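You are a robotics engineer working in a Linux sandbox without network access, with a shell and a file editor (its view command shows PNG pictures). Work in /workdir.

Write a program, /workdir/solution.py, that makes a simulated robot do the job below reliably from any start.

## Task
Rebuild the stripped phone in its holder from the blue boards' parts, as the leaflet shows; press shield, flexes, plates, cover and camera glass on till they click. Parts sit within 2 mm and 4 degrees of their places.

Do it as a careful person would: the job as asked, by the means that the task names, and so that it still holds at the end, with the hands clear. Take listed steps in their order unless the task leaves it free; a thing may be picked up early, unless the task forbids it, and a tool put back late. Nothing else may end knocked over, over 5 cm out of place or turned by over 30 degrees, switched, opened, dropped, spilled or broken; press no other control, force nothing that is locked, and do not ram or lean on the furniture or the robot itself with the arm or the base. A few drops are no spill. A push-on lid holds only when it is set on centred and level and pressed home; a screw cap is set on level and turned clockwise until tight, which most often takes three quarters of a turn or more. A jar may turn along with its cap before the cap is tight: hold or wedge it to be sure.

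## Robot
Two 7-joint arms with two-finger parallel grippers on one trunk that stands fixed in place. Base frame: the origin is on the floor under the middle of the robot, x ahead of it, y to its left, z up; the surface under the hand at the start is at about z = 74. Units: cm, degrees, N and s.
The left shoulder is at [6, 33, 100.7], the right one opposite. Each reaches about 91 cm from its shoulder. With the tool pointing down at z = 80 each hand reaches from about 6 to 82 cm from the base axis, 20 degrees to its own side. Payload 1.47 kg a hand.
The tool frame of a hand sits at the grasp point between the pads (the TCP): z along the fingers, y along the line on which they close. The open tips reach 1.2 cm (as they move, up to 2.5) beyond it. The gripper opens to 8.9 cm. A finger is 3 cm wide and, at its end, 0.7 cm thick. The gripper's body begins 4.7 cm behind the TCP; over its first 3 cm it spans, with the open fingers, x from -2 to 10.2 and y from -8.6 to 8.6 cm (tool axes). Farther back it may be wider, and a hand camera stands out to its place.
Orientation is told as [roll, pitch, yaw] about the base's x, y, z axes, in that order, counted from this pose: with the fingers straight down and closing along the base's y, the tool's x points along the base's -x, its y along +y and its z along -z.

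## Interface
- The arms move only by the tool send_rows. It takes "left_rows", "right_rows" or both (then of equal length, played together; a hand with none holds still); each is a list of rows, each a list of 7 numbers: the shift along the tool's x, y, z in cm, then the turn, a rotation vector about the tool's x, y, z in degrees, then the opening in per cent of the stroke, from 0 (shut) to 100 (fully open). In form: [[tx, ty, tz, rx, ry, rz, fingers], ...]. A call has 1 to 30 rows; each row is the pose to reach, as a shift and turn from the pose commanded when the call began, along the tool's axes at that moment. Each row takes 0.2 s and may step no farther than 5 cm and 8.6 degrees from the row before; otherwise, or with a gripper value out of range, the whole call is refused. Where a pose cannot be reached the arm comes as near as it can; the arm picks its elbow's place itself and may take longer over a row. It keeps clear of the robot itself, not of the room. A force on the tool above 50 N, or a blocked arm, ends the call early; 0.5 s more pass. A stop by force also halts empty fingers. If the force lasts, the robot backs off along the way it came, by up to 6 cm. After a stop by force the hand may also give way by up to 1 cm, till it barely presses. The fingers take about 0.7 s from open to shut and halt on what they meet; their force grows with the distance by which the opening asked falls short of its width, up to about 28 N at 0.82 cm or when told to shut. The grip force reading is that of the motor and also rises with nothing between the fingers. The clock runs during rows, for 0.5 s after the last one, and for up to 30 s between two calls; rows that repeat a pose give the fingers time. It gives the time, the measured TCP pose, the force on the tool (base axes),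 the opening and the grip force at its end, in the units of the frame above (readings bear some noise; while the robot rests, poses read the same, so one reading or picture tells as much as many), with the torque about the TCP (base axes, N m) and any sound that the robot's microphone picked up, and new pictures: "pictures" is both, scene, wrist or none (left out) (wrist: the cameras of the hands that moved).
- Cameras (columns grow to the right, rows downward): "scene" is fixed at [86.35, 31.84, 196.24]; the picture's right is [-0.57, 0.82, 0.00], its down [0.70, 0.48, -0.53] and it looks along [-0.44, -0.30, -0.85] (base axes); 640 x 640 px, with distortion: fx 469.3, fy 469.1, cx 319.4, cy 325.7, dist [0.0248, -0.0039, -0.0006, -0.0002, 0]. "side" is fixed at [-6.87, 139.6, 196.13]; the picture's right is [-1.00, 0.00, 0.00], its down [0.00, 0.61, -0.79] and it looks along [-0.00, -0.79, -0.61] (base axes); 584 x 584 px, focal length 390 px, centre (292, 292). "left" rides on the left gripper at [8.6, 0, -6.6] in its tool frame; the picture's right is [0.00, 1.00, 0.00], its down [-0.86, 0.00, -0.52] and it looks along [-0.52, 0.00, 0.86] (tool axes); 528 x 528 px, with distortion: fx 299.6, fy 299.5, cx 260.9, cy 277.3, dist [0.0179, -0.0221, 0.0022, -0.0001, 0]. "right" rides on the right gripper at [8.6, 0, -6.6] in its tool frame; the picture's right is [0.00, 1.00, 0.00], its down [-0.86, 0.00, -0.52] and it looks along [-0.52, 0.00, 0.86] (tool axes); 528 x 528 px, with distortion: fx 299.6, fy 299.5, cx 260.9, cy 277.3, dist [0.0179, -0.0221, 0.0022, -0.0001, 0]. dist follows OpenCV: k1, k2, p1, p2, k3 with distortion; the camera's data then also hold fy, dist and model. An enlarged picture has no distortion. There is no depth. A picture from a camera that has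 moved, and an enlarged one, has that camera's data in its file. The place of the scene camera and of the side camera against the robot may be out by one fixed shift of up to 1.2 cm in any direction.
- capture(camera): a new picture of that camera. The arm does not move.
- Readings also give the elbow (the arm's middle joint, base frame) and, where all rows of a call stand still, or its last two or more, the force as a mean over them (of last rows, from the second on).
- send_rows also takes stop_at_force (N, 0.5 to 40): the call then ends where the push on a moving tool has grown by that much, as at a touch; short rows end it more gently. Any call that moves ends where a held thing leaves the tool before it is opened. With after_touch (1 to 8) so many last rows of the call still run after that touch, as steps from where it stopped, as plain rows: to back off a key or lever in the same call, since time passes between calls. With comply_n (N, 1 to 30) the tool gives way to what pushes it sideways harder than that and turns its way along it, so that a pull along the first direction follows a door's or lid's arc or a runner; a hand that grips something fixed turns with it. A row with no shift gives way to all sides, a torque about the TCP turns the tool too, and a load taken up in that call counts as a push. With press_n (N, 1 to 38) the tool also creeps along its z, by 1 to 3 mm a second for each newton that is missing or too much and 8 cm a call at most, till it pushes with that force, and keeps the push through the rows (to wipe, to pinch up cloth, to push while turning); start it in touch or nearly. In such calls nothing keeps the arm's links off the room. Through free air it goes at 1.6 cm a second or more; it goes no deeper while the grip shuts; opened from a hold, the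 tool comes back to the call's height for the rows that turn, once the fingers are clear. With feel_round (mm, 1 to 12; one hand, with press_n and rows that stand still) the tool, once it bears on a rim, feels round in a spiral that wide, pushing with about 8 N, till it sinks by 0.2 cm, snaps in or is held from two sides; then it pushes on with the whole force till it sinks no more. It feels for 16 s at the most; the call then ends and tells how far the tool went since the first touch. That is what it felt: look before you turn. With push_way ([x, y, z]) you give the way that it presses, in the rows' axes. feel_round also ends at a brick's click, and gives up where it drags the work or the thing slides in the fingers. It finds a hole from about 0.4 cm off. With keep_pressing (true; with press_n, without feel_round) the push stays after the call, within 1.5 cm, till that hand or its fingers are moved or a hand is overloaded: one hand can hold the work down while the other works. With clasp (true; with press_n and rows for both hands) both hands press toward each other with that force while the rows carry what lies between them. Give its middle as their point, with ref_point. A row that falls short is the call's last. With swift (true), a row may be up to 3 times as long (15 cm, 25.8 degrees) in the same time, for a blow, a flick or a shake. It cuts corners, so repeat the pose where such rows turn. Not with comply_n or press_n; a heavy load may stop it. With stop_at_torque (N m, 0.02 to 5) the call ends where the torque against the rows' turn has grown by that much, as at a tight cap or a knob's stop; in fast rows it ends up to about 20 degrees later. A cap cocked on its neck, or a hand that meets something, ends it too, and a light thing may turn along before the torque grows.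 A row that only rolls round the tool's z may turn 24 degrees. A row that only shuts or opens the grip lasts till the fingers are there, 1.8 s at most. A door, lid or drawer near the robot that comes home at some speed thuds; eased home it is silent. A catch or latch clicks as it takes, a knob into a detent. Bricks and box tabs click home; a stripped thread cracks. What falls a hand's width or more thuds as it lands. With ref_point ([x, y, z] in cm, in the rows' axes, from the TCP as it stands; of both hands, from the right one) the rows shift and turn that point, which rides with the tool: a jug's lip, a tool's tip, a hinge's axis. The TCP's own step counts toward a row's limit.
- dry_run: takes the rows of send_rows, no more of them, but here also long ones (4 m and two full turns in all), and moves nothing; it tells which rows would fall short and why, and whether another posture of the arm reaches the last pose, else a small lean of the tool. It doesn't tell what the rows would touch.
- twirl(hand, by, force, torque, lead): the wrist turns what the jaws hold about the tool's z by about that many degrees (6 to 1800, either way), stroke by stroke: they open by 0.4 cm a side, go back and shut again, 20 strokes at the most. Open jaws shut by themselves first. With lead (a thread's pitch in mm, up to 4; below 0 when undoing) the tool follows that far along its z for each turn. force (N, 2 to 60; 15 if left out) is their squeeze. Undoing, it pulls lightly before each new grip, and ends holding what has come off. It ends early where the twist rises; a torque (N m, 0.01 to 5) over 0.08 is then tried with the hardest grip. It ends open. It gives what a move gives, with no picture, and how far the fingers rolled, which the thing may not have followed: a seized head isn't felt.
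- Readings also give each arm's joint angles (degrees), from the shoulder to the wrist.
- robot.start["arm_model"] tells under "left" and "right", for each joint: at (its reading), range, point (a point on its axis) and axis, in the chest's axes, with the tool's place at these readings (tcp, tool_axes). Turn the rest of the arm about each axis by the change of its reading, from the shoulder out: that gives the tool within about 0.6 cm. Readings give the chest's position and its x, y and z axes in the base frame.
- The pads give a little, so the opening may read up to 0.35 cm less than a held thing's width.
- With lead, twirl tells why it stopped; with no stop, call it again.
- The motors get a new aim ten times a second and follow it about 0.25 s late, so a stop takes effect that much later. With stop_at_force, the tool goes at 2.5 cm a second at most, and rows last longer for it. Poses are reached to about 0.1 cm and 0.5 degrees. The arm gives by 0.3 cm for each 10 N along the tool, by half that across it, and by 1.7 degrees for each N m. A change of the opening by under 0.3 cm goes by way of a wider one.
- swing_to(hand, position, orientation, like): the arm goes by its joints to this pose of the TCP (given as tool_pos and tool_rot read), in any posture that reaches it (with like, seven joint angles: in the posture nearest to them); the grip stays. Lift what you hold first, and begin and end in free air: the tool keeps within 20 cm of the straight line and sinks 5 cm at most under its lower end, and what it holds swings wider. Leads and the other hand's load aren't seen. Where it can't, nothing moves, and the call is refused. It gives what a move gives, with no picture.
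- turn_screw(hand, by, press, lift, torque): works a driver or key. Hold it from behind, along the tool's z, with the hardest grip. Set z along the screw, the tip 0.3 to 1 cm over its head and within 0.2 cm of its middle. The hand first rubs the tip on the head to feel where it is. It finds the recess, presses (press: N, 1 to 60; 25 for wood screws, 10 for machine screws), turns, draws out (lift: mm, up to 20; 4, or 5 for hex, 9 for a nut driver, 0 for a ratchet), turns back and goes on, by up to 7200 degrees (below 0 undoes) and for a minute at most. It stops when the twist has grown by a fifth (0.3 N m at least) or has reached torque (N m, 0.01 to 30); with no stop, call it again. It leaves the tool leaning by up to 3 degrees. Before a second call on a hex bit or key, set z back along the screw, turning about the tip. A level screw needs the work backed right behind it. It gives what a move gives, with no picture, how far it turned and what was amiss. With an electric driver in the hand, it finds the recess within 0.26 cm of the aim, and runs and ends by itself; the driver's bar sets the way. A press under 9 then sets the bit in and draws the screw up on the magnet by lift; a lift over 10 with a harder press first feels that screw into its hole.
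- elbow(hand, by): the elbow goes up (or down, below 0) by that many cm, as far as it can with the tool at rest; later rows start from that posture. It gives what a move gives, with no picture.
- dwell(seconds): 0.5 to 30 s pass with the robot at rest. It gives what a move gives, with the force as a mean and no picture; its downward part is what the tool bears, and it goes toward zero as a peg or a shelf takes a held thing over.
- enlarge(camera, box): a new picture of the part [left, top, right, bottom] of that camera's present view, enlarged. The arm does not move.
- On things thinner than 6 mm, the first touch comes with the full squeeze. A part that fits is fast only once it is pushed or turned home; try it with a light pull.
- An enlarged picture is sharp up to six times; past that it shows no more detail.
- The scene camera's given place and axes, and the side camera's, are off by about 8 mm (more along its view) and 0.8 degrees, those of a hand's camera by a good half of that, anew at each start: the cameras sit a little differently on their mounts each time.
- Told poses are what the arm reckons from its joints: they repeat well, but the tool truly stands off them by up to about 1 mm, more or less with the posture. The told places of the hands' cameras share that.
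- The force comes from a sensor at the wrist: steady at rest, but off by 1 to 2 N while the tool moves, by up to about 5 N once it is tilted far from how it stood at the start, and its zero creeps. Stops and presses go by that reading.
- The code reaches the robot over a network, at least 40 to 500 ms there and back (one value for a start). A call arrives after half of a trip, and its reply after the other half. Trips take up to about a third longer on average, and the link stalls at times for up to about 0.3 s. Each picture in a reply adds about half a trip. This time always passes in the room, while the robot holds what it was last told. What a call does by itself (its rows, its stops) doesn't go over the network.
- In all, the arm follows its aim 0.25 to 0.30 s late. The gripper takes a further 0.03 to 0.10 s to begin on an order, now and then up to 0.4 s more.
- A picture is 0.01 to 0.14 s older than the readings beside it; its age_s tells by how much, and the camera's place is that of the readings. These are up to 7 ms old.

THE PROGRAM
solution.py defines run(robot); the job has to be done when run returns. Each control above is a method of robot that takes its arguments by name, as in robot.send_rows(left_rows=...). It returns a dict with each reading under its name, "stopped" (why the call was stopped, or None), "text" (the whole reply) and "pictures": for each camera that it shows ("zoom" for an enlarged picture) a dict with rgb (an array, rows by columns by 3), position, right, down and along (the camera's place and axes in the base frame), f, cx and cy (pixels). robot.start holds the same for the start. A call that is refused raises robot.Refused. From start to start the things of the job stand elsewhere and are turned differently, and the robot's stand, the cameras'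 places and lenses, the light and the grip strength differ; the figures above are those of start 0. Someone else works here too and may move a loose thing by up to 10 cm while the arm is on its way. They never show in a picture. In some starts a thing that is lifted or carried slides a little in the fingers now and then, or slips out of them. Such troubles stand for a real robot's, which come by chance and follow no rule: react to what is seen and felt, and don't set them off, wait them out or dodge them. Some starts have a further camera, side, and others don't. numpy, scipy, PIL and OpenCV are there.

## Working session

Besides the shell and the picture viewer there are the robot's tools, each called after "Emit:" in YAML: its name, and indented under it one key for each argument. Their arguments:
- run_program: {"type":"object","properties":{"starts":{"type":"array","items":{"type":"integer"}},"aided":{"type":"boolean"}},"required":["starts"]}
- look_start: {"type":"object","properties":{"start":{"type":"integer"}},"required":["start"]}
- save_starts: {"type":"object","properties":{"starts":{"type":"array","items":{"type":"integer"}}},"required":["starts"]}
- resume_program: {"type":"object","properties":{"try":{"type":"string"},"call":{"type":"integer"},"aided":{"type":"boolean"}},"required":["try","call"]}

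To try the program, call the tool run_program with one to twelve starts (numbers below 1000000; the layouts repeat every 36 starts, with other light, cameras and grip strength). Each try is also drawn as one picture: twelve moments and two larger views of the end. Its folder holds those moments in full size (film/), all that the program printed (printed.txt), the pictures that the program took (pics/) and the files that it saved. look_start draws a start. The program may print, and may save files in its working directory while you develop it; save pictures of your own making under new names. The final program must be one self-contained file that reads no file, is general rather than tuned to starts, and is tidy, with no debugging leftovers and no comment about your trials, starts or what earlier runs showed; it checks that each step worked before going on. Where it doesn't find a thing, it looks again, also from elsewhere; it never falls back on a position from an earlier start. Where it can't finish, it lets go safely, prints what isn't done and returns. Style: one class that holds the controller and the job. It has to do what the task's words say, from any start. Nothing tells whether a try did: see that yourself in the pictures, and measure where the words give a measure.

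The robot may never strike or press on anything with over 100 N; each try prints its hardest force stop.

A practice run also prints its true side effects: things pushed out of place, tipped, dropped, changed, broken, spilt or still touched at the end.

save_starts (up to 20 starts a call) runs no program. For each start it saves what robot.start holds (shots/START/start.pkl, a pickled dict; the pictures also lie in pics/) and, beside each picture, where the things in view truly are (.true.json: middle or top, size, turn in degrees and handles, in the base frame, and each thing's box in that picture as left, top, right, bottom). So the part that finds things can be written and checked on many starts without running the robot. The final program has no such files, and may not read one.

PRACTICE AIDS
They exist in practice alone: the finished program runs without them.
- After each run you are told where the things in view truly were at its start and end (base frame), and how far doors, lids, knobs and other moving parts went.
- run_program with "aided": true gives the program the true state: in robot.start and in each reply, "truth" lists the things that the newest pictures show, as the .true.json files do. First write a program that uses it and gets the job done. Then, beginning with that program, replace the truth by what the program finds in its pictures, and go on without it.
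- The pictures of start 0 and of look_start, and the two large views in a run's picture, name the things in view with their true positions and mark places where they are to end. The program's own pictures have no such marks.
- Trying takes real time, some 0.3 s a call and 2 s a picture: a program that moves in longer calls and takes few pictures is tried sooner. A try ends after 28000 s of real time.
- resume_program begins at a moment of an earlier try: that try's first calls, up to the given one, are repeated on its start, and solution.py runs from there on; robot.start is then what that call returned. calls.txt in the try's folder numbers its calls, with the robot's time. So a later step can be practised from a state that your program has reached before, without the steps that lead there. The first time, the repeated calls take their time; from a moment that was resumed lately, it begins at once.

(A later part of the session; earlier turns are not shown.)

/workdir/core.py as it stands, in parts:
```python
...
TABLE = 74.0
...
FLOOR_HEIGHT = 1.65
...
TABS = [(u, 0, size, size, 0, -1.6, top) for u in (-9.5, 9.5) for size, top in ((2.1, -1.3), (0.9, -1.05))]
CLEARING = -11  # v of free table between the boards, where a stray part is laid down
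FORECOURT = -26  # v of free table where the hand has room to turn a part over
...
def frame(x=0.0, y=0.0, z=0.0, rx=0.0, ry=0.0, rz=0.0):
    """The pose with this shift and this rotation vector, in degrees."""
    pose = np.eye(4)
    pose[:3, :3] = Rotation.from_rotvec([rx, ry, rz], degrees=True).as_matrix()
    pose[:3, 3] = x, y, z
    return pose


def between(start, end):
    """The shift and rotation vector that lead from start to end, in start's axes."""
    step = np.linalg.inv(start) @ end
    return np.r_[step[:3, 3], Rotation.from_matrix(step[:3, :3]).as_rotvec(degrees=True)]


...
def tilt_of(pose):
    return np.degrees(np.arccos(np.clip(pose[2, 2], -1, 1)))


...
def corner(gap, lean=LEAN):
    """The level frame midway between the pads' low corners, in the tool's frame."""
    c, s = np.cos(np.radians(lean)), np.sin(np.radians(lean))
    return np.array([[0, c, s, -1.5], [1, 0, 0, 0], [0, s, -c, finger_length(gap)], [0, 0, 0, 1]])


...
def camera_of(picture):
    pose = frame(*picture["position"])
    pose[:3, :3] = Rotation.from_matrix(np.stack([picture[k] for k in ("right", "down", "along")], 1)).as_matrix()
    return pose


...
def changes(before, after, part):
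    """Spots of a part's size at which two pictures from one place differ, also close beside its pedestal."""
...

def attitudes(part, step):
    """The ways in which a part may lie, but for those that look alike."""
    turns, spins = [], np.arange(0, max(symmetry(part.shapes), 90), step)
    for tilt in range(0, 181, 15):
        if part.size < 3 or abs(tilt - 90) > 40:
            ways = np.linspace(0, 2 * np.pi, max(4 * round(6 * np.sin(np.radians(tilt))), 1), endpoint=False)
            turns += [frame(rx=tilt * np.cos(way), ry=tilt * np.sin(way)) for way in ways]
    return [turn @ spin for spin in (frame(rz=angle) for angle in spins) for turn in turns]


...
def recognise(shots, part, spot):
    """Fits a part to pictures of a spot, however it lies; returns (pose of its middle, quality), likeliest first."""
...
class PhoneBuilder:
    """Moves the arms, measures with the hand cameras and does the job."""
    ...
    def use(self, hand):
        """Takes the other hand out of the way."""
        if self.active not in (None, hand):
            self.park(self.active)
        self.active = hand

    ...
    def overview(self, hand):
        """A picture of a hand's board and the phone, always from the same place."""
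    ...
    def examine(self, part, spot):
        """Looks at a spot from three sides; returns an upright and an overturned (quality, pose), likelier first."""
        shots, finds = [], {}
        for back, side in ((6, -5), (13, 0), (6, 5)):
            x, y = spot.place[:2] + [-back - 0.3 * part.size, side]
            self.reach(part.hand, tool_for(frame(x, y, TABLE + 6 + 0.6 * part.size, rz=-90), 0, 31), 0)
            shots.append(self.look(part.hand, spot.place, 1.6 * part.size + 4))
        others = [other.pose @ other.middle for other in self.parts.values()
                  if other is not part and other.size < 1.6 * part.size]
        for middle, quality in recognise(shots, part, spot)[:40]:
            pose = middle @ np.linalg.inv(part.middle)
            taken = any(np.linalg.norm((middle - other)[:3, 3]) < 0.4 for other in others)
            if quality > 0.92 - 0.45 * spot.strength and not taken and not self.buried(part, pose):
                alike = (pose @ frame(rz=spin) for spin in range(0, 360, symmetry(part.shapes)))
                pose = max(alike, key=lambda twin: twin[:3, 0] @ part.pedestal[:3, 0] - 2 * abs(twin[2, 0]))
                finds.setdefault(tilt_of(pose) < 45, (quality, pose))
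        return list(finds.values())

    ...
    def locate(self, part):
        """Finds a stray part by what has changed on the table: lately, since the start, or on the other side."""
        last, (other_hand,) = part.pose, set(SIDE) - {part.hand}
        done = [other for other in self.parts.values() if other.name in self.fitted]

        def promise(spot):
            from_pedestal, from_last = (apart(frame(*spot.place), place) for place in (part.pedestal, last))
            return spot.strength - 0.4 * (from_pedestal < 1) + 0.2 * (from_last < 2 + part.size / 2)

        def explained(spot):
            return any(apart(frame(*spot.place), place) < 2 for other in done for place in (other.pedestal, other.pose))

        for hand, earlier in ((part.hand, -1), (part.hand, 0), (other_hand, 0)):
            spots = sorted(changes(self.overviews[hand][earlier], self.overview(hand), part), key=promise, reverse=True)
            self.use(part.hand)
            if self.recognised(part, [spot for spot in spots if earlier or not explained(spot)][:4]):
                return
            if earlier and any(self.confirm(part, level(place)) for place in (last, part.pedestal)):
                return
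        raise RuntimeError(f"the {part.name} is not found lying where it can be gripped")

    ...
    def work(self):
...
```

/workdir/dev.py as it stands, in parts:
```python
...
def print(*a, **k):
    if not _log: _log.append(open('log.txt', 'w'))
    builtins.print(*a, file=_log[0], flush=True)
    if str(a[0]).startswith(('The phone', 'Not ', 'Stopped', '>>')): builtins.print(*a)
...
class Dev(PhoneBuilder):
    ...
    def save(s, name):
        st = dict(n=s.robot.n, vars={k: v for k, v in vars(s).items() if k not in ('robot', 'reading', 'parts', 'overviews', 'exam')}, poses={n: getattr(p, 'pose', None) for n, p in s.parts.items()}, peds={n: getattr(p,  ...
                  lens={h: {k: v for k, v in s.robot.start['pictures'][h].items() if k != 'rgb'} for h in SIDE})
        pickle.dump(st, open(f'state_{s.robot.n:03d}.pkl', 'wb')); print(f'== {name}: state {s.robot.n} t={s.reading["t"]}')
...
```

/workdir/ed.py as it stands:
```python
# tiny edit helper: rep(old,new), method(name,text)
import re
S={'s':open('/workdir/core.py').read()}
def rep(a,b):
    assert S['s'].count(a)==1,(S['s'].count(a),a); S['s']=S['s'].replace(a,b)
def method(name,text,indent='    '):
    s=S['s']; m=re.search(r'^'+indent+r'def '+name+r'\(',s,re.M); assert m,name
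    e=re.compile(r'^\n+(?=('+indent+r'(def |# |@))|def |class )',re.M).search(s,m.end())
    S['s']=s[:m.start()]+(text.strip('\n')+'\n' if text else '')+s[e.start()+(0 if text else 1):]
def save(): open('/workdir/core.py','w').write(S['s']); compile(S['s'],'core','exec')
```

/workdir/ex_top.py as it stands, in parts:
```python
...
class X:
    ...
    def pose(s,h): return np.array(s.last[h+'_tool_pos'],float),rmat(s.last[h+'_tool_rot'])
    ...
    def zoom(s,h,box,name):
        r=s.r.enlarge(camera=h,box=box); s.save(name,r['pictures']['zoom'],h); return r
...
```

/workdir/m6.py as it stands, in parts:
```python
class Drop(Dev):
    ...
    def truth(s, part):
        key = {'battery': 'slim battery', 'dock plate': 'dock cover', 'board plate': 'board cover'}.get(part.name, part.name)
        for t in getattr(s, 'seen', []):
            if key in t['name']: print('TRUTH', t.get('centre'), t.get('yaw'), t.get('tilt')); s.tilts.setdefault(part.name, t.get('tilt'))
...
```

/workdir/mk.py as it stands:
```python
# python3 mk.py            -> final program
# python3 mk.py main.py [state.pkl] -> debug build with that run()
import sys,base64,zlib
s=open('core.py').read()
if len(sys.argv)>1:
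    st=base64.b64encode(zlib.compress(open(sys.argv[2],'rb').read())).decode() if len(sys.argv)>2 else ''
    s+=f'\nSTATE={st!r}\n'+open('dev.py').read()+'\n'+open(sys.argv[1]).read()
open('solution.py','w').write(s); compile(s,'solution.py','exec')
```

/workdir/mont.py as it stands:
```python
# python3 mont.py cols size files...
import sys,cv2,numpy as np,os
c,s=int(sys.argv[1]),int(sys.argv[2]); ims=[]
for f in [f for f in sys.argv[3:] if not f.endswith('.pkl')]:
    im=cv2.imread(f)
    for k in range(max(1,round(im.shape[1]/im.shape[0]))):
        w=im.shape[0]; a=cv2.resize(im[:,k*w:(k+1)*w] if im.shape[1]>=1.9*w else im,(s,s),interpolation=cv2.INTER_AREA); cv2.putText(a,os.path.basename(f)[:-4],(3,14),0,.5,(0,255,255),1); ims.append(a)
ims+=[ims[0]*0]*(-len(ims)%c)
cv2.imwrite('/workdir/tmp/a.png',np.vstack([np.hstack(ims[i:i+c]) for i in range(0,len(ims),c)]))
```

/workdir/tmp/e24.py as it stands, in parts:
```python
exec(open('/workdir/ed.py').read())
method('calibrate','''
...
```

View /workdir/tmp/a.png

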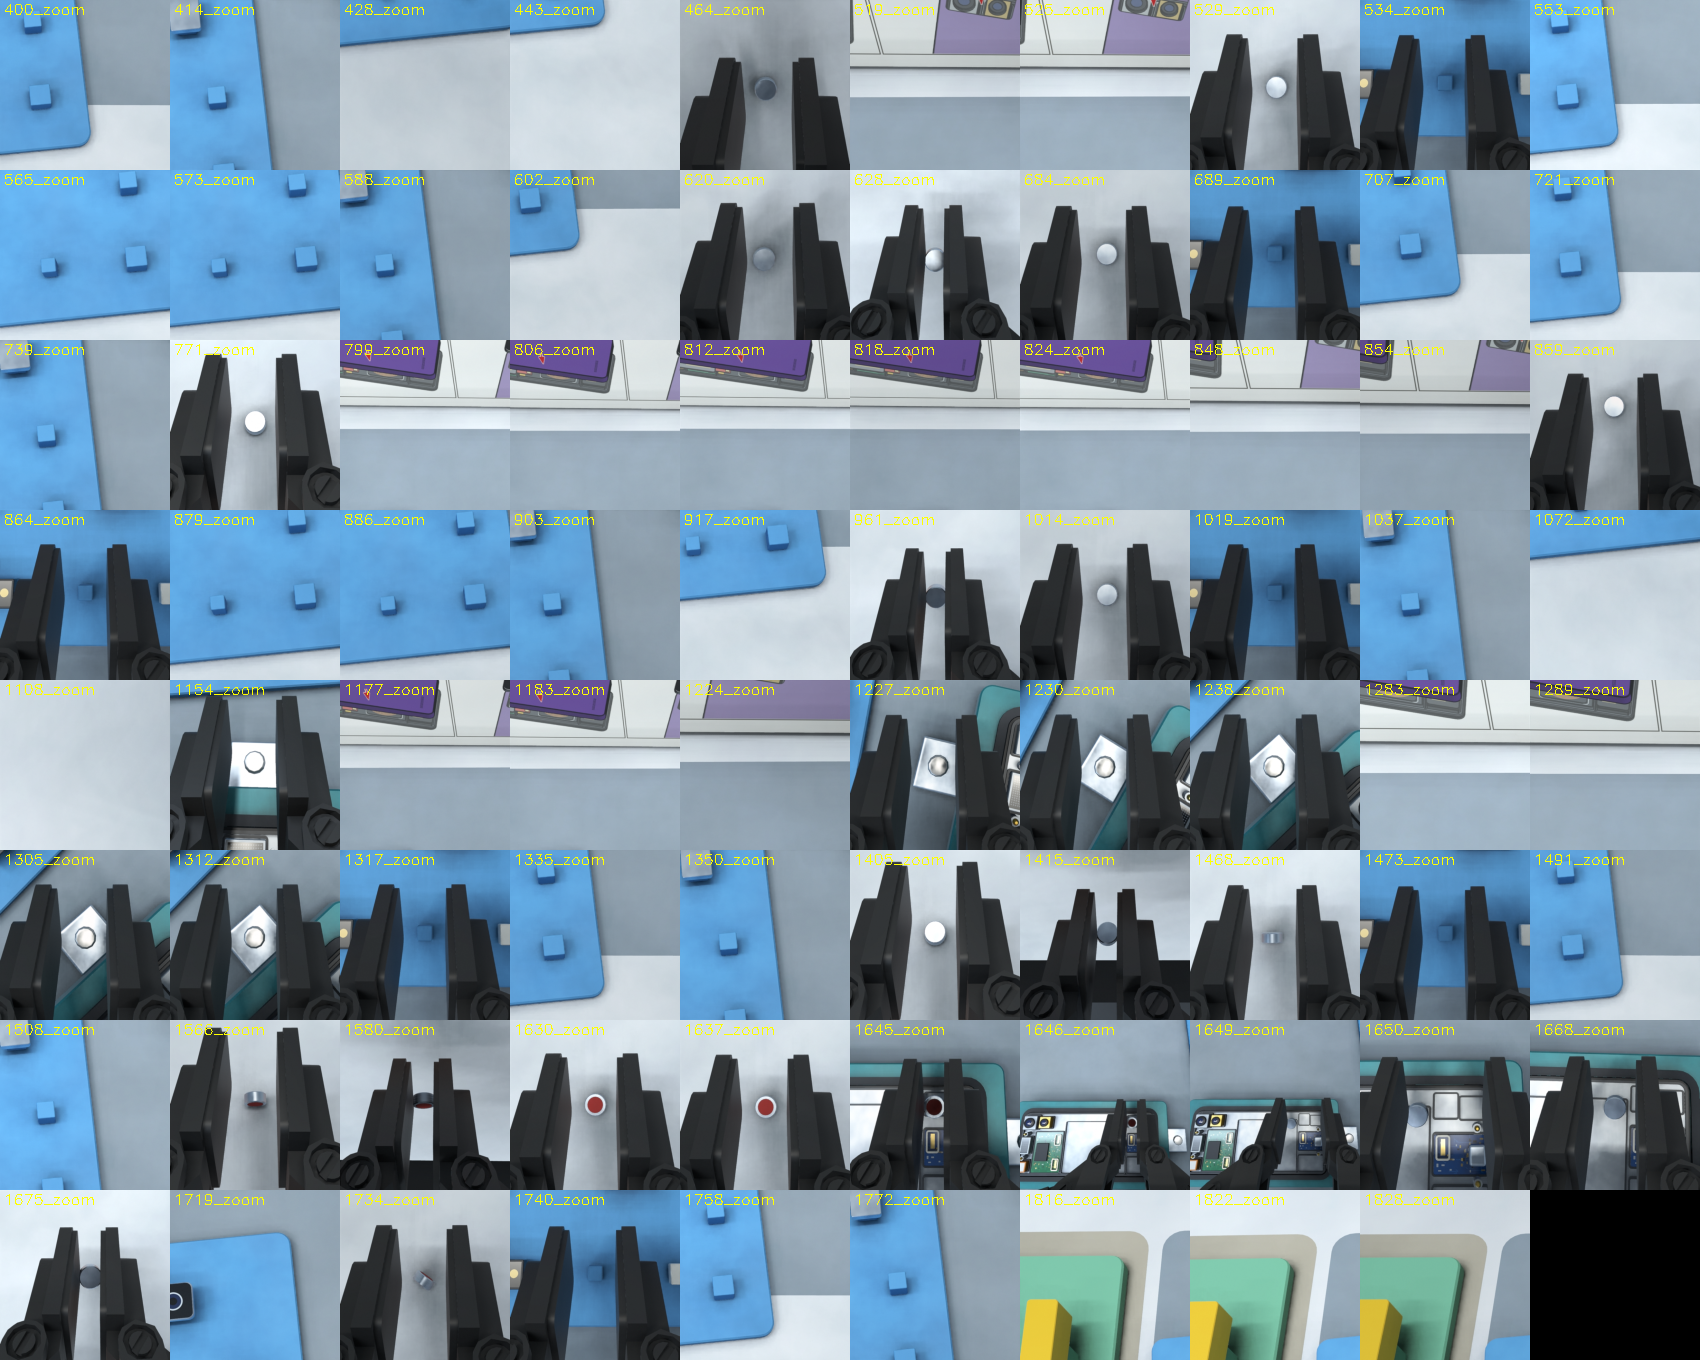

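```bash
cd /workdir; cat > m10.py <<'EOF'
class Probe(Dev):
    def release(s, part, target):
        if part.name == 'coin motor':
            s.save('before release'); print('>> call', s.robot.n, 'target', (target @ corner(part.width))[:3, 3]); s.truth(part)
            pickle.dump(target, open('target.pkl', 'wb'))
        return super().release(part, target)
    def settle(s, part):
        r = super().settle(part)
        if part.name == 'coin motor':
            print('>> settled', r); s.truth(part); raise SystemError('end of harness')
        return r
def run(robot):
    Probe(robot).work()
EOF
python3 mk.py m10.py; cd runs/047_start170/pics; python3 ../../../mont.py 3 528 248_zoom.png 254_zoom.png 1645_zoom.png 1650_zoom.png $(ls ../../047_start171/pics/2[3-5]?_zoom.png | head -5)
```

```text
(no output)
```

Emit:
run_program:
  starts: [170]
  aided: true

```text
start 170: the program crashed; ended at 277 s after 223 calls; force stops 0; side effects: none; picture: runs/048_start170/film.png
truly, at the start (base frame, cm): green main board middle [62.3, 30.5, 75.5], turned -84.0 degrees; blue dock board middle [60.6, -6.8, 75.5], turned -89.0 degrees; ear speaker middle [54.8, 30.9, 75.5], turned -84.0 degrees; front camera middle [55.2, 26.8, 75.6], turned -84.0 degrees; main camera middle [55.6, 22.6, 75.7], turned -84.0 degrees; wide camera middle [59.5, 23.0, 75.7], turned -84.0 degrees; speaker box middle [60.7, -12.2, 75.6], turned -89.0 degrees; coin motor middle [60.9, -16.6, 75.5], turned -89.0 degrees; headphone jack middle [60.9, -20.6, 75.6], turned -89.0 degrees; slim battery middle [66.7, -8.0, 75.5], turned -89.0 degrees; charging coil middle [66.2, -18.3, 75.4], turned -89.0 degrees; chip shield middle [63.8, 24.6, 75.3], turned -84.0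 degrees; long flex middle [72.4, -9.1, 75.2], turned -89.0 degrees; battery flex middle [71.2, -18.7, 75.2], turned -89.0 degrees; board cover plate middle [69.4, 30.4, 75.4], turned -84.0 degrees; dock cover plate middle [71.0, 24.8, 75.4], turned -84.0 degrees
truly, at the end (base frame, cm): green main board middle [68.7, 12.3, 75.8], turned -90.0 degrees; blue dock board middle [69.6, 3.3, 75.9], turned -90.0 degrees; ear speaker middle [69.3, 14.5, 75.9], turned -91.0 degrees; front camera middle [67.5, 14.5, 75.9], turned -91.0 degrees; main camera middle [71.5, 14.2, 76.0], turned -90.0 degrees; wide camera middle [71.5, 12.8, 76.0], turned -90.0 degrees; speaker box middle [60.7, -12.2, 75.6], turned -89.0 degrees; coin motor middle [71.6, 3.9, 75.9], turned -89.0 degrees; slim battery middle [66.7, -8.0, 75.5], turned -89.0 degrees; charging coil middle [66.2, -18.3, 75.4], turned -89.0 degrees; chip shield middle [63.8, 24.6, 75.3], turned -84.0 degrees; long flex middle [72.4, -9.1, 75.2], turned -89.0 degrees; board cover plate middle [69.4, 30.4, 75.4], turned -84.0 degrees; dock cover plate middle [71.0, 24.8, 75.4], turned -84.0 degrees; purple back cover middle [80.7, -12.9, 75.8], turned -89.0 degrees; camera glass middle [77.1, 29.0, 75.5], turned -84.0 degrees
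>> call 215 target [71.592  3.812 75.845]
>> settled True
Traceback (most recent call last):
  File "solution.py", line 1498, in run
    Probe(robot).work()
    ~~~~~~~~~~~~~~~~~^^
  File "solution.py", line 1365, in work
    self.fit_part(part)
    ~~~~~~~~~~~~~^^^^^^
  File "solution.py", line 1453, in fit_part
    s.save(part.name); TAG[0] = part.name.replace(' ', '_'); return super().fit_part(part)
                                                                    ~~~~~~~~~~~~~~~~^^^^^^
  File "solution.py", line 1336, in fit_part
    if self.settle(part):
       ~~~~~~~~~~~^^^^^^
  File "solution.py", line 1495, in settle
    print('>> settled', r); s.truth(part); raise SystemError('end of harness')
                                           ^^^^^^^^^^^^^^^^^^^^^^^^^^^^^^^^^^^
SystemError: end of harness
```

View /workdir/tmp/a.png

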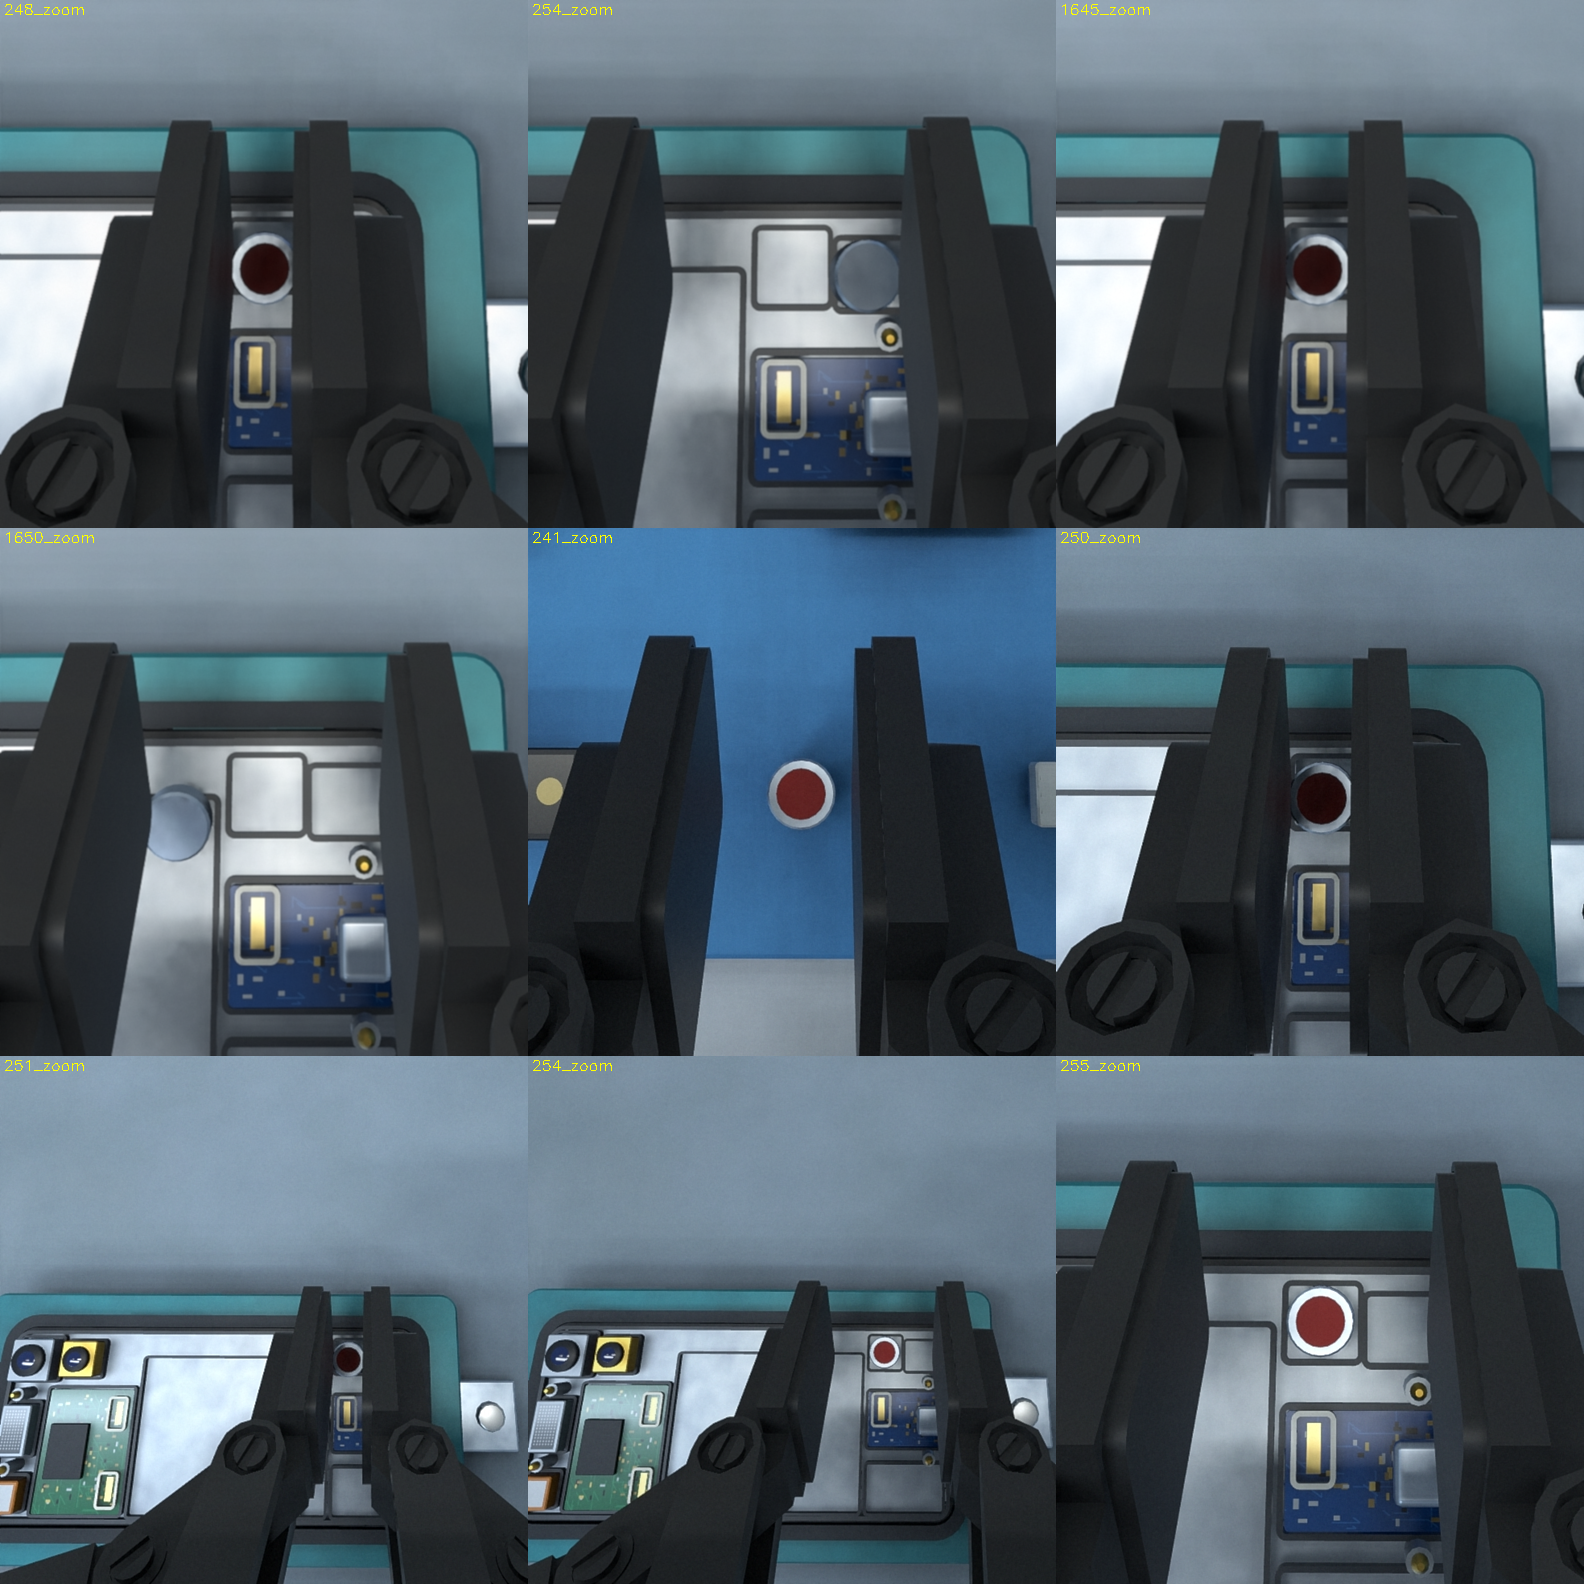

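```bash
cd /workdir; python3 mk.py; tail -32 runs/048_start170/log.txt | cut -c1-200; cat m4.py; cat m6.py; cat m9.py | head -40; ls -t m*.py
```

```text
#200 t250.8 r tip [52.119 -2.293 97.999] yaw -90.1 tilt [-14.   -0.3] gap 0.0 21.6N F [-0.6, 0.9, 0.6] E [ 10 -30 130] J [ 54   0 -15 120 -31  40  59] 
#201 t251.6 r tip [52.144 -2.396 97.969] yaw -89.9 tilt [-13.9   0.1] gap 0.0 22.1N F [-0.7, 0.3, 0.2] E [ 10 -30 130] J [ 54  -1 -16 120 -31  39  59] 
#203 t253.8 r tip [ 60.682 -16.72   84.186] yaw -88.5 tilt [0.  0.1] gap 0.0 21.5N F [-0.8, 0.1, 0.3] E [ 16 -22 126] J [ 62  22 -37 139  27 -18   2] 
#204 t255.4 r tip [ 60.734 -16.709  76.887] yaw -88.6 tilt [0.2 0.1] gap 1.68 0.0N F [-0.9, 0.2, 0.3] E [ 21 -20 123] J [ 48  32 -24 137  19 -29  11] 
#205 t256.2 r tip [ 60.709 -16.698  76.886] yaw -88.5 tilt [0.1 0.1] gap 1.68 0.0N F [-1.0, 0.4, 0.3] E [ 21 -20 123] J [ 48  32 -24 137  19 -29  11] 
  fit f087_coin_motor q=1.00 d=[-0.057  0.11   0.     0.     0.     0.   ] at [ 60.839 -16.639  75.293] -88.61
#207 DRY {'stopped': None, 'text': 'every row is in reach'}
#208 t257.3 r tip [ 60.839 -16.622  76.236] yaw -88.6 tilt [ 0.1 -0. ] gap 1.68 0.0N F [-1.1, 0.4, 0.5] E [ 21 -19 122] J [ 47  34 -23 137  18 -29  12] 
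#209 t258.7 r tip [ 60.849 -16.598  75.256] yaw -88.5 tilt [0.1 0.1] gap 1.68 0.2N F [-0.9, 0.4, 0.4] E [ 22 -19 122] J [ 46  36 -22 136  18 -31  13] 
#210 t260.7 r tip [ 60.829 -16.598  75.265] yaw -88.5 tilt [0.1 0.1] gap 1.01 6.5N F [-1.0, 0.2, 0.2] E [ 22 -19 122] J [ 46  36 -22 136  18 -30  13] 
#211 t261.9 r tip [ 60.829 -16.628  77.045] yaw -88.5 tilt [0.1 0.1] gap 1.01 6.8N F [-0.9, 0.2, 0.1] E [ 21 -20 123] J [ 48  32 -24 137  19 -28  11] 
GRIP coin motor [-0.041 -0.009 -0.028]
#212 t266.5 r tip [71.564  3.844 76.894] yaw -89.9 tilt [0.  0.1] gap 1.01 6.3N F [-0.8, 0.2, 0.2] E [ 19  -8 110] J [ 70  65 -46  88  34   8  25] 
#213 t267.4 r tip [71.534  3.857 76.884] yaw -90.0 tilt [0.  0.1] gap 1.01 6.4N F [-1.0, 0.1, 0.2] E [ 19  -8 110] J [ 70  65 -46  88  34   8  25] 
  fit f088_coin_motor q=1.00 d=[-0.006 -0.018  0.    -0.    -0.     0.   ] at [71.526  3.864 76.882] -89.96
  fit f089_coin_motor q=0.97 d=[-0.017  0.045 -0.004 -0.028 -0.032 -0.102] at [69.538  8.433 75.566] -90.14
== before release: state 215 t=267.4
>> call 215 target [71.592  3.812 75.845]
TRUTH [71.5, 3.9, 77.2] -90.0 3
TARGET [71.592  3.812 75.845]
#216 t269.0 r tip [71.534  3.769 75.834] yaw -89.9 tilt [0.  0.1] gap 1.01 7.1N F [-1.0, 0.1, 0.3] E [ 20  -8 109] J [ 69  66 -45  87  34   7  25] 
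#217 t271.3 r tip [71.542  3.817 77.137] yaw -90.0 tilt [0.  0.1] gap 2.97 0.1N F [-1.1, 0.4, 0.0] E [ 19  -8 110] J [ 70  64 -46  88  33   8  25] 
  fit f090_coin_motor q=0.98 d=[-0.037  0.036 -0.043 -0.042 -0.018  0.014] at [69.529  8.453 75.527] -90.03
  fit f091_coin_motor q=1.00 d=[ 0.007 -0.013 -0.001  0.     0.     0.   ] at [71.564  3.835 75.548] -90.03
RESULT coin motor [ 0.007 -0.013  0.   ]
#220 t272.9 r tip [71.528  3.809 77.065] yaw -89.9 tilt [-0.1  0.1] gap 0.0 19.3N F [-1.1, 0.4, 0.3] E [ 19  -8 110] J [ 70  65 -46  88  33   8  25] 
#221 t273.7 r tip [71.528  3.807 77.075] yaw -90.0 tilt [-0.1  0.1] gap 0.0 19.5N F [-1.0, 0.2, 0.3] E [ 19  -8 110] J [ 70  65 -46  88  33   8  25] 
#222 t276.2 r tip [71.572  3.889 76.106] yaw -89.9 tilt [0.  0.1] gap 0.0 21.2N F [-0.6, 0.3, 1.1] E [ 20  -8 109] J [ 69  66 -45  87  34   7  25] stopped in row 9 (right hand): the force on the tool 
HEIGHT coin motor 0.063
#223 t277.4 r tip [71.572  3.827 77.426] yaw -90.0 tilt [0.  0.1] gap 0.0 19.3N F [-1.2, 0.1, 0.3] E [ 19  -8 110] J [ 70  64 -46  88  33   8  25] 
>> settled True
TRUTH [71.6, 3.9, 75.9] -89.0 0
class Drop(Dev):
    armed = None
    def carry(s, part, held, place, height):
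        if s.armed is None: return super().carry(part, held, place, height)
        f, roll = s.armed; s.armed = None; hand = part.hand
        here = s.aim[hand]; end = frame(z=height) @ place @ np.linalg.inv(held); end[2, 3] = max(here[2, 3], end[2, 3]); way = between(here, end)
        n = int(np.ceil(np.linalg.norm(way[:3]) / PACE)); k = int(f * n); at = lambda j: here @ frame(*(way * min(j, n) / n))
        if roll:
            s.move(hand, (at(k), s.opening[hand], PACE)); t = s.tip(hand); there = frame(z=2.5 + 0.3 * part.size) @ t @ frame(rx=roll) @ np.linalg.inv(t) @ s.aim[hand]
            s.travel(hand, there, s.opening[hand]); s.move(hand, (s.aim[hand], part.width + .5, 1), (s.aim[hand], part.width + .5, 1))
        else: s.move(hand, *[(at(j), s.opening[hand] if j <= k else part.width + .25, 1.3) for j in range(1, k + 5)])
        part.pose = level(s.tool(hand) @ held, part.pose[2, 3]); print('DROP', part.name, round(f, 2), roll, s.tip(hand)[:3, 3])
        return None
    def look(s, hand, point, size):
        return super().look(hand, point, size)
    def capture(s, hand):
        r = s.robot.capture(camera=hand); s.seen = r.get('truth') or []; return s.shot(hand, r['pictures'][hand])
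    def truth(s, part):
        key = {'battery': 'slim battery', 'dock plate': 'dock cover', 'board plate': 'board cover'}.get(part.name, part.name)
        for t in getattr(s, 'seen', []):
            if key in t['name']: print('TRUTH', t.get('centre'), t.get('yaw'), t.get('tilt')); s.tilts.setdefault(part.name, t.get('tilt'))
    def place(s, part, held):
        if part.name in s.todo: s.armed = s.todo.pop(part.name)
        return super().place(part, held)
def run(robot):
    b = Drop(robot); b.tilts = {}; rng = np.random.default_rng(int(abs(robot.start['left_tool_pos'][0]) * 100) + SEED); names = list(b.parts); late = rng.random() < LATE
    b.todo = {n: (rng.uniform(.1, 1.02), 0) for n in (names[10:] if late else names[:10])}
    for n in b.todo:
        if b.parts[n].size < 3 and rng.random() < SPILL: b.todo[n] = (rng.uniform(.1, .75), -round(rng.uniform(40, 70)))
    plan = dict(b.todo); b.prepare(); out = []; fails = 0
    for part in b.parts.values():
        if part.seat[0] not in b.fitted: continue
        if not late and part.name not in plan or late and fails > 1: break
        n0 = b.robot.n
        try: b.fit_part(part); res = 'ok'
        except (RuntimeError, robot.Refused) as e:
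            fails += 1; res = 'FAIL ' + str(e)[-22:]; print('FAILED', part.name, e); b.let_go(part.hand); b.overview(part.hand); b.truth(part); part.pose = frame(0, 0, 0)
        if part.name in plan or res != 'ok': out.append(f"{part.name[:9]} {b.tilts.get(part.name)} {res} {b.robot.n - n0}")
    print('>>', ' | '.join(out))
    raise SystemError('end of harness')
SEED = 1; LATE = 0; SPILL = .7
class Drop(Dev):
    armed = None
    def carry(s, part, held, place, height):
        if s.armed is None: return super().carry(part, held, place, height)
        f, roll = s.armed; s.armed = None; hand = part.hand
        here = s.aim[hand]; end = frame(z=height) @ place @ np.linalg.inv(held); end[2, 3] = max(here[2, 3], end[2, 3]); way = between(here, end)
        n = int(np.ceil(np.linalg.norm(way[:3]) / PACE)); k = int(f * n); at = lambda j: here @ frame(*(way * min(j, n) / n))
        if roll:
            s.move(hand, (at(k), s.opening[hand], PACE)); t = s.tip(hand); there = frame(z=2.5 + 0.3 * part.size) @ t @ frame(rx=roll) @ np.linalg.inv(t) @ s.aim[hand]
            s.travel(hand, there, s.opening[hand]); s.move(hand, (s.aim[hand], part.width + .5, 1), (s.aim[hand], part.width + .5, 1))
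        else: s.move(hand, *[(at(j), s.opening[hand] if j <= k else part.width + .25, 1.3) for j in range(1, k + 5)])
        part.pose = level(s.tool(hand) @ held, part.pose[2, 3]); print('DROP', part.name, round(f, 2), roll, s.tip(hand)[:3, 3])
        return None
    def look(s, hand, point, size):
        return super().look(hand, point, size)
    def capture(s, hand):
        r = s.robot.capture(camera=hand); s.seen = r.get('truth') or []; return s.shot(hand, r['pictures'][hand])
    def truth(s, part):
        key = {'battery': 'slim battery', 'dock plate': 'dock cover', 'board plate': 'board cover'}.get(part.name, part.name)
        for t in getattr(s, 'seen', []):
            if key in t['name']: print('TRUTH', t.get('centre'), t.get('yaw'), t.get('tilt')); s.tilts.setdefault(part.name, t.get('tilt'))
    def place(s, part, held):
        if part.name in s.todo: s.armed = s.todo.pop(part.name)
        return super().place(part, held)
def run(robot):
    b = Drop(robot); b.tilts = {}; rng = np.random.default_rng(int(abs(robot.start['left_tool_pos'][0]) * 100) + SEED); names = list(b.parts)
    b.todo = {str(n): (rng.uniform(.1, 1.0), 0) for n in rng.choice(names[9:], 3, replace=False)}
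    plan = dict(b.todo); b.prepare(); out = []; fails = 0; last = max(names.index(n) for n in plan)
    for part in list(b.parts.values())[:last + 1]:
        if part.seat[0] not in b.fitted: continue
        if fails > 1: break
        n0 = b.robot.n
        try: b.fit_part(part); res = 'ok'
        except (RuntimeError, robot.Refused) as e:
            fails += 1; res = 'FAIL ' + str(e)[-22:]; print('FAILED', part.name, e); b.let_go(part.hand); b.overview(part.hand); b.truth(part); part.pose = frame(0, 0, 0)
        if part.name in plan or res != 'ok': out.append(f"{part.name[:9]} {round(plan.get(part.name, [0])[0], 2)} {b.tilts.get(part.name)} {res} {b.robot.n - n0}")
    print('>>', ' | '.join(out))
    raise SystemError('end of harness')
SEED = 7
def run(robot):
    QUIET[0] = True
    b = Dev(robot); b.prepare(); out = []
    for hand in ('left', 'right'):
        b.use(hand)
        for lean, back in ((45, 11), (65, 11), (72, 11), (80, 11), (-5, 11), (-28, 19), (-38, 19)):
            x, y = apply(b.phone[hand], (0, -back, 0))[:2]; T = b.table(hand) + max(0, -3 * np.sin(np.radians(lean)))
            at = lambda h: tool_for(frame(x, y, T + h, rz=-90), 1, lean)
            if lean > 40: ok = b.cross(hand, at(4), 1)
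            ok = b.travel(hand, at(4), 1); J = np.rint(b.reading[hand + '_joint angles'])
            b.move(hand, (at(-.5), 1, .25), stop_at_force=2)
            out.append(f"{hand[0]} lean {lean} ok {ok} J {J} stop {b.tip(hand)[2,3]-T:.2f} {str(b.reading['stopped'])[:30]} F {b.reading[hand+'_ft_force']} M {b.reading[hand+'_wrist_torque']}")
            if lean in (72, -28): r = robot.capture(camera='scene')
            b.move(hand, (at(4), 1, 1))
    print('>>\n' + '\n'.join(out))
    raise SystemError('end of harness')
m10.py
m7.py
m6.py
m5.py
m4.py
m9.py
m8.py
m3.py
m2.py
m1.py
m_drop.py
m0.py
mont.py
mk.py
```

```bash
cd /workdir; cat > tmp/e25.py <<'EOF'
exec(open('/workdir/ed.py').read())
rep('''def attitudes(part, step):''','''def spot_at(pose):
    """A spot like those of changes, at a place that is known without a picture."""
    place = np.array([*pose[:2, 3], TABLE + FLOOR_HEIGHT])
    return Record(place=place, eye=place + [0, 0, 35], strength=0.5, toward=lambda points: np.full(len(points), 0.5))


def attitudes(part, step):''')
rep('''                  if other is not part and other.size < 1.6 * part.size]
''','''                  if other is not part and other.size < 1.6 * part.size]
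        others += [self.phone[part.hand] @ frame(*head) for head in SCREW_HEADS]
''')
rep('''CLEARING = -11''','''SCREW_HEADS = [(u, 0, -1.2) for u in (-9.5, 9.5)]  # on the tabs; they look like a small round part
CLEARING = -11''')
rep('''        for hand, earlier in ((part.hand, -1), (part.hand, 0), (other_hand, 0)):
            spots = sorted(changes(self.overviews[hand][earlier], self.overview(hand), part), key=promise, reverse=True)
            self.use(part.hand)
''','''        for hand, earlier in ((part.hand, -1), (part.hand, 0), (other_hand, 0)):
            spots = changes(self.overviews[hand][earlier], self.overview(hand), part)
            if earlier and between(self.phone[hand], last)[1] < FORECOURT + 6:  # the fingers may hide that place
                spots.append(spot_at(last @ part.middle))
            spots.sort(key=promise, reverse=True)
            self.use(part.hand)
''')
save()
EOF
python3 tmp/e25.py; cat > tmp/t170.py <<'EOF'
import sys,json,glob,pickle,re; sys.path.insert(0,'/workdir')
from core import *
np.set_printoptions(suppress=True,precision=2,linewidth=200)
st=pickle.load(open('runs/048_start170/state_215.pkl','rb')); V=st['vars']
s0=pickle.load(open('shots/0/start.pkl','rb')); b=PhoneBuilder(Record(start=s0)); nominal=b.mount['right']; part=b.parts['coin motor']
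def load(f):
    j=json.load(open(f[:-3]+'json')); im=cv2.imread(f)[...,::-1]
    cam=camera_of(j)@np.linalg.inv(nominal)@V['mount']['right']
    return Record(image=np.sqrt(im.astype('f4')/255),blocks=[],camera=cam,dist=np.zeros(5),focal=np.array([j['f'],j.get('fy',j['f'])]),centre=np.array([j['cx'],j['cy']]))
def ground(sh,z=75):
    ray=sh.camera[:3,:3]@np.r_[(264-sh.centre)/sh.focal,1]; return sh.camera[:3,3]+ray*(z-sh.camera[2,3])/ray[2]
fs=sorted(glob.glob('runs/047_start170/pics/*zoom.png'),key=lambda f:int(f.split('/')[-1].split('_')[0]))
N=lambda f:int(f.split('/')[-1].split('_')[0])
G=[(N(f),f,ground(load(f),75.65),load(f).camera[:3,3]) for f in fs if N(f)>300]
if len(sys.argv)>1:
    for n,f,g,c in G:
        if 1020<n<1240: print(n,g[:2],c)
i=0
while i+2<len(G):
    t=G[i:i+3]
    if all(np.linalg.norm(x[2]-t[0][2])<0.8 for x in t) and np.linalg.norm(t[0][3]-t[1][3])>4:
        g=t[0][2]; i+=3
        if g[0]<48:
            sp=spot_at(frame(43.5,3.0)); r=recognise([load(x[1]) for x in t],part,sp)
            print('forecourt',t[0][0],g[:2],[(p[:3,3],round(tilt_of(p)),round(q,2)) for p,q in r[:2]])
        elif min(np.linalg.norm(g[:2]-(V['phone']['right']@frame(*h))[:2,3]) for h in SCREW_HEADS)<1.6:
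            r=recognise([load(x[1]) for x in t],part,spot_at(frame(*g)))
            print('screw',t[0][0],[(between(V['phone']['right'],p)[:3],round(tilt_of(p)),round(q,2)) for p,q in r[:4]])
    else: i+=1
EOF
timeout 250 python3 tmp/t170.py v
```

```text
1027 [59.7  21.21] [57.69 15.66 93.14]
1030 [59.68 21.22] [50.64 20.73 93.11]
1037 [59.69 21.26] [49.58 21.83 98.12]
1041 [64.65 -9.87] [ 62.69 -15.41  93.14]
1044 [64.69 -9.92] [ 55.67 -10.45  93.14]
1047 [64.68 -9.89] [62.66 -5.36 93.08]
1051 [67.05 -8.19] [ 65.04 -13.72  93.1 ]
1054 [67.11 -8.19] [58.09 -8.72 93.12]
1057 [67.03 -8.16] [65.07 -3.69 93.1 ]
1062 [50.09 25.24] [48.07 19.76 93.13]
1065 [50.09 25.21] [41.07 24.78 93.14]
1072 [50.14 25.28] [43.85 29.05 98.13]
1091 [43.71 34.22] [41.68 28.74 93.12]
1100 [43.69 34.24] [34.69 33.68 93.11]
1108 [43.66 34.23] [38.52 37.26 97.78]
1113 [40.87 12.3 ] [38.9   6.83 93.12]
1116 [40.9  12.31] [31.91 11.81 93.17]
1119 [40.89 12.37] [38.9  16.85 93.11]
1124 [66.18 17.34] [64.23 11.84 93.14]
1127 [66.18 17.34] [57.17 16.8  93.14]
1133 [66.14 17.31] [61.74 20.5  93.27]
1136 [68.26 17.45] [66.29 11.95 93.15]
1139 [68.34 17.42] [59.34 16.93 93.13]
1147 [68.34 17.39] [64.3  20.13 97.41]
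1154 [69.54 17.7 ] [69.9  14.7  89.63]
1171 [86.57 22.19] [ 76.38  11.63 110.62]
1177 [86.65 22.06] [ 75.13  14.48 110.89]
1183 [86.71 22.13] [ 74.93  15.57 110.96]
1187 [ 60.92 -16.65] [ 58.83 -22.11  93.13]
1190 [ 60.93 -16.62] [ 51.82 -17.18  93.13]
1193 [ 60.91 -16.6 ] [ 58.83 -12.11  93.09]
1196 [ 62.02 -16.55] [ 59.92 -22.05  93.07]
1199 [ 62.02 -16.51] [ 52.92 -17.07  93.11]
1202 [ 61.99 -16.52] [ 59.9  -12.03  93.11]
1209 [86.1  14.84] [81.86  7.47 97.46]
1216 [86.07 14.87] [76.84 14.18 96.34]
1224 [86.14 14.83] [76.74 15.56 97.95]
1227 [69.65 18.12] [70.72 17.85 90.01]
1230 [69.7  18.05] [70.75 18.12 90.08]
1238 [69.68 18.05] [70.63 18.38 90.01]
forecourt 452 [44.05  3.87] [(array([43.57,  2.85, 74.02]), 160, 0.81), (array([43.57,  2.85, 74.02]), 160, 0.81)]
forecourt 611 [43.95  3.95] [(array([43.5 ,  2.91, 74.07]), 164, 0.8), (array([43.5 ,  2.91, 74.07]), 164, 0.8)]
forecourt 759 [44.1   3.94] [(array([43.55,  2.92, 74.26]), 166, 0.75), (array([43.55,  2.92, 74.26]), 166, 0.75)]
forecourt 944 [44.94  3.74] [(array([44.46,  2.57, 74.18]), 164, 0.79), (array([44.46,  2.57, 74.18]), 164, 0.79)]
forecourt 1091 [43.71 34.22] [(array([42.93,  2.43, 74.05]), 120, 0.0), (array([42.93,  2.43, 74.05]), 90, 0.0)]
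forecourt 1113 [40.87 12.3 ] [(array([42.93,  2.43, 74.05]), 150, 0.0), (array([42.93,  2.43, 74.05]), 180, 0.0)]
screw 1136 [(array([-8.78, -0.9 , -0.37]), 173, 0.48), (array([-8.78, -0.9 , -0.37]), 173, 0.48), (array([-8.78, -0.82, -1.62]), 106, 0.46), (array([-8.78, -0.82, -1.62]), 106, 0.46)]
forecourt 1394 [43.98  3.93] [(array([43.56,  2.95, 74.04]), 163, 0.73), (array([43.56,  2.95, 74.04]), 163, 0.73)]
forecourt 1544 [44.33  4.04] [(array([43.74,  3.14, 74.44]), 81, 0.64), (array([43.74,  3.14, 74.44]), 81, 0.64)]
forecourt 1803 [43.79  4.04] [(array([43.23,  3.06, 74.45]), 127, 0.5), (array([43.23,  3.06, 74.45]), 127, 0.5)]
```

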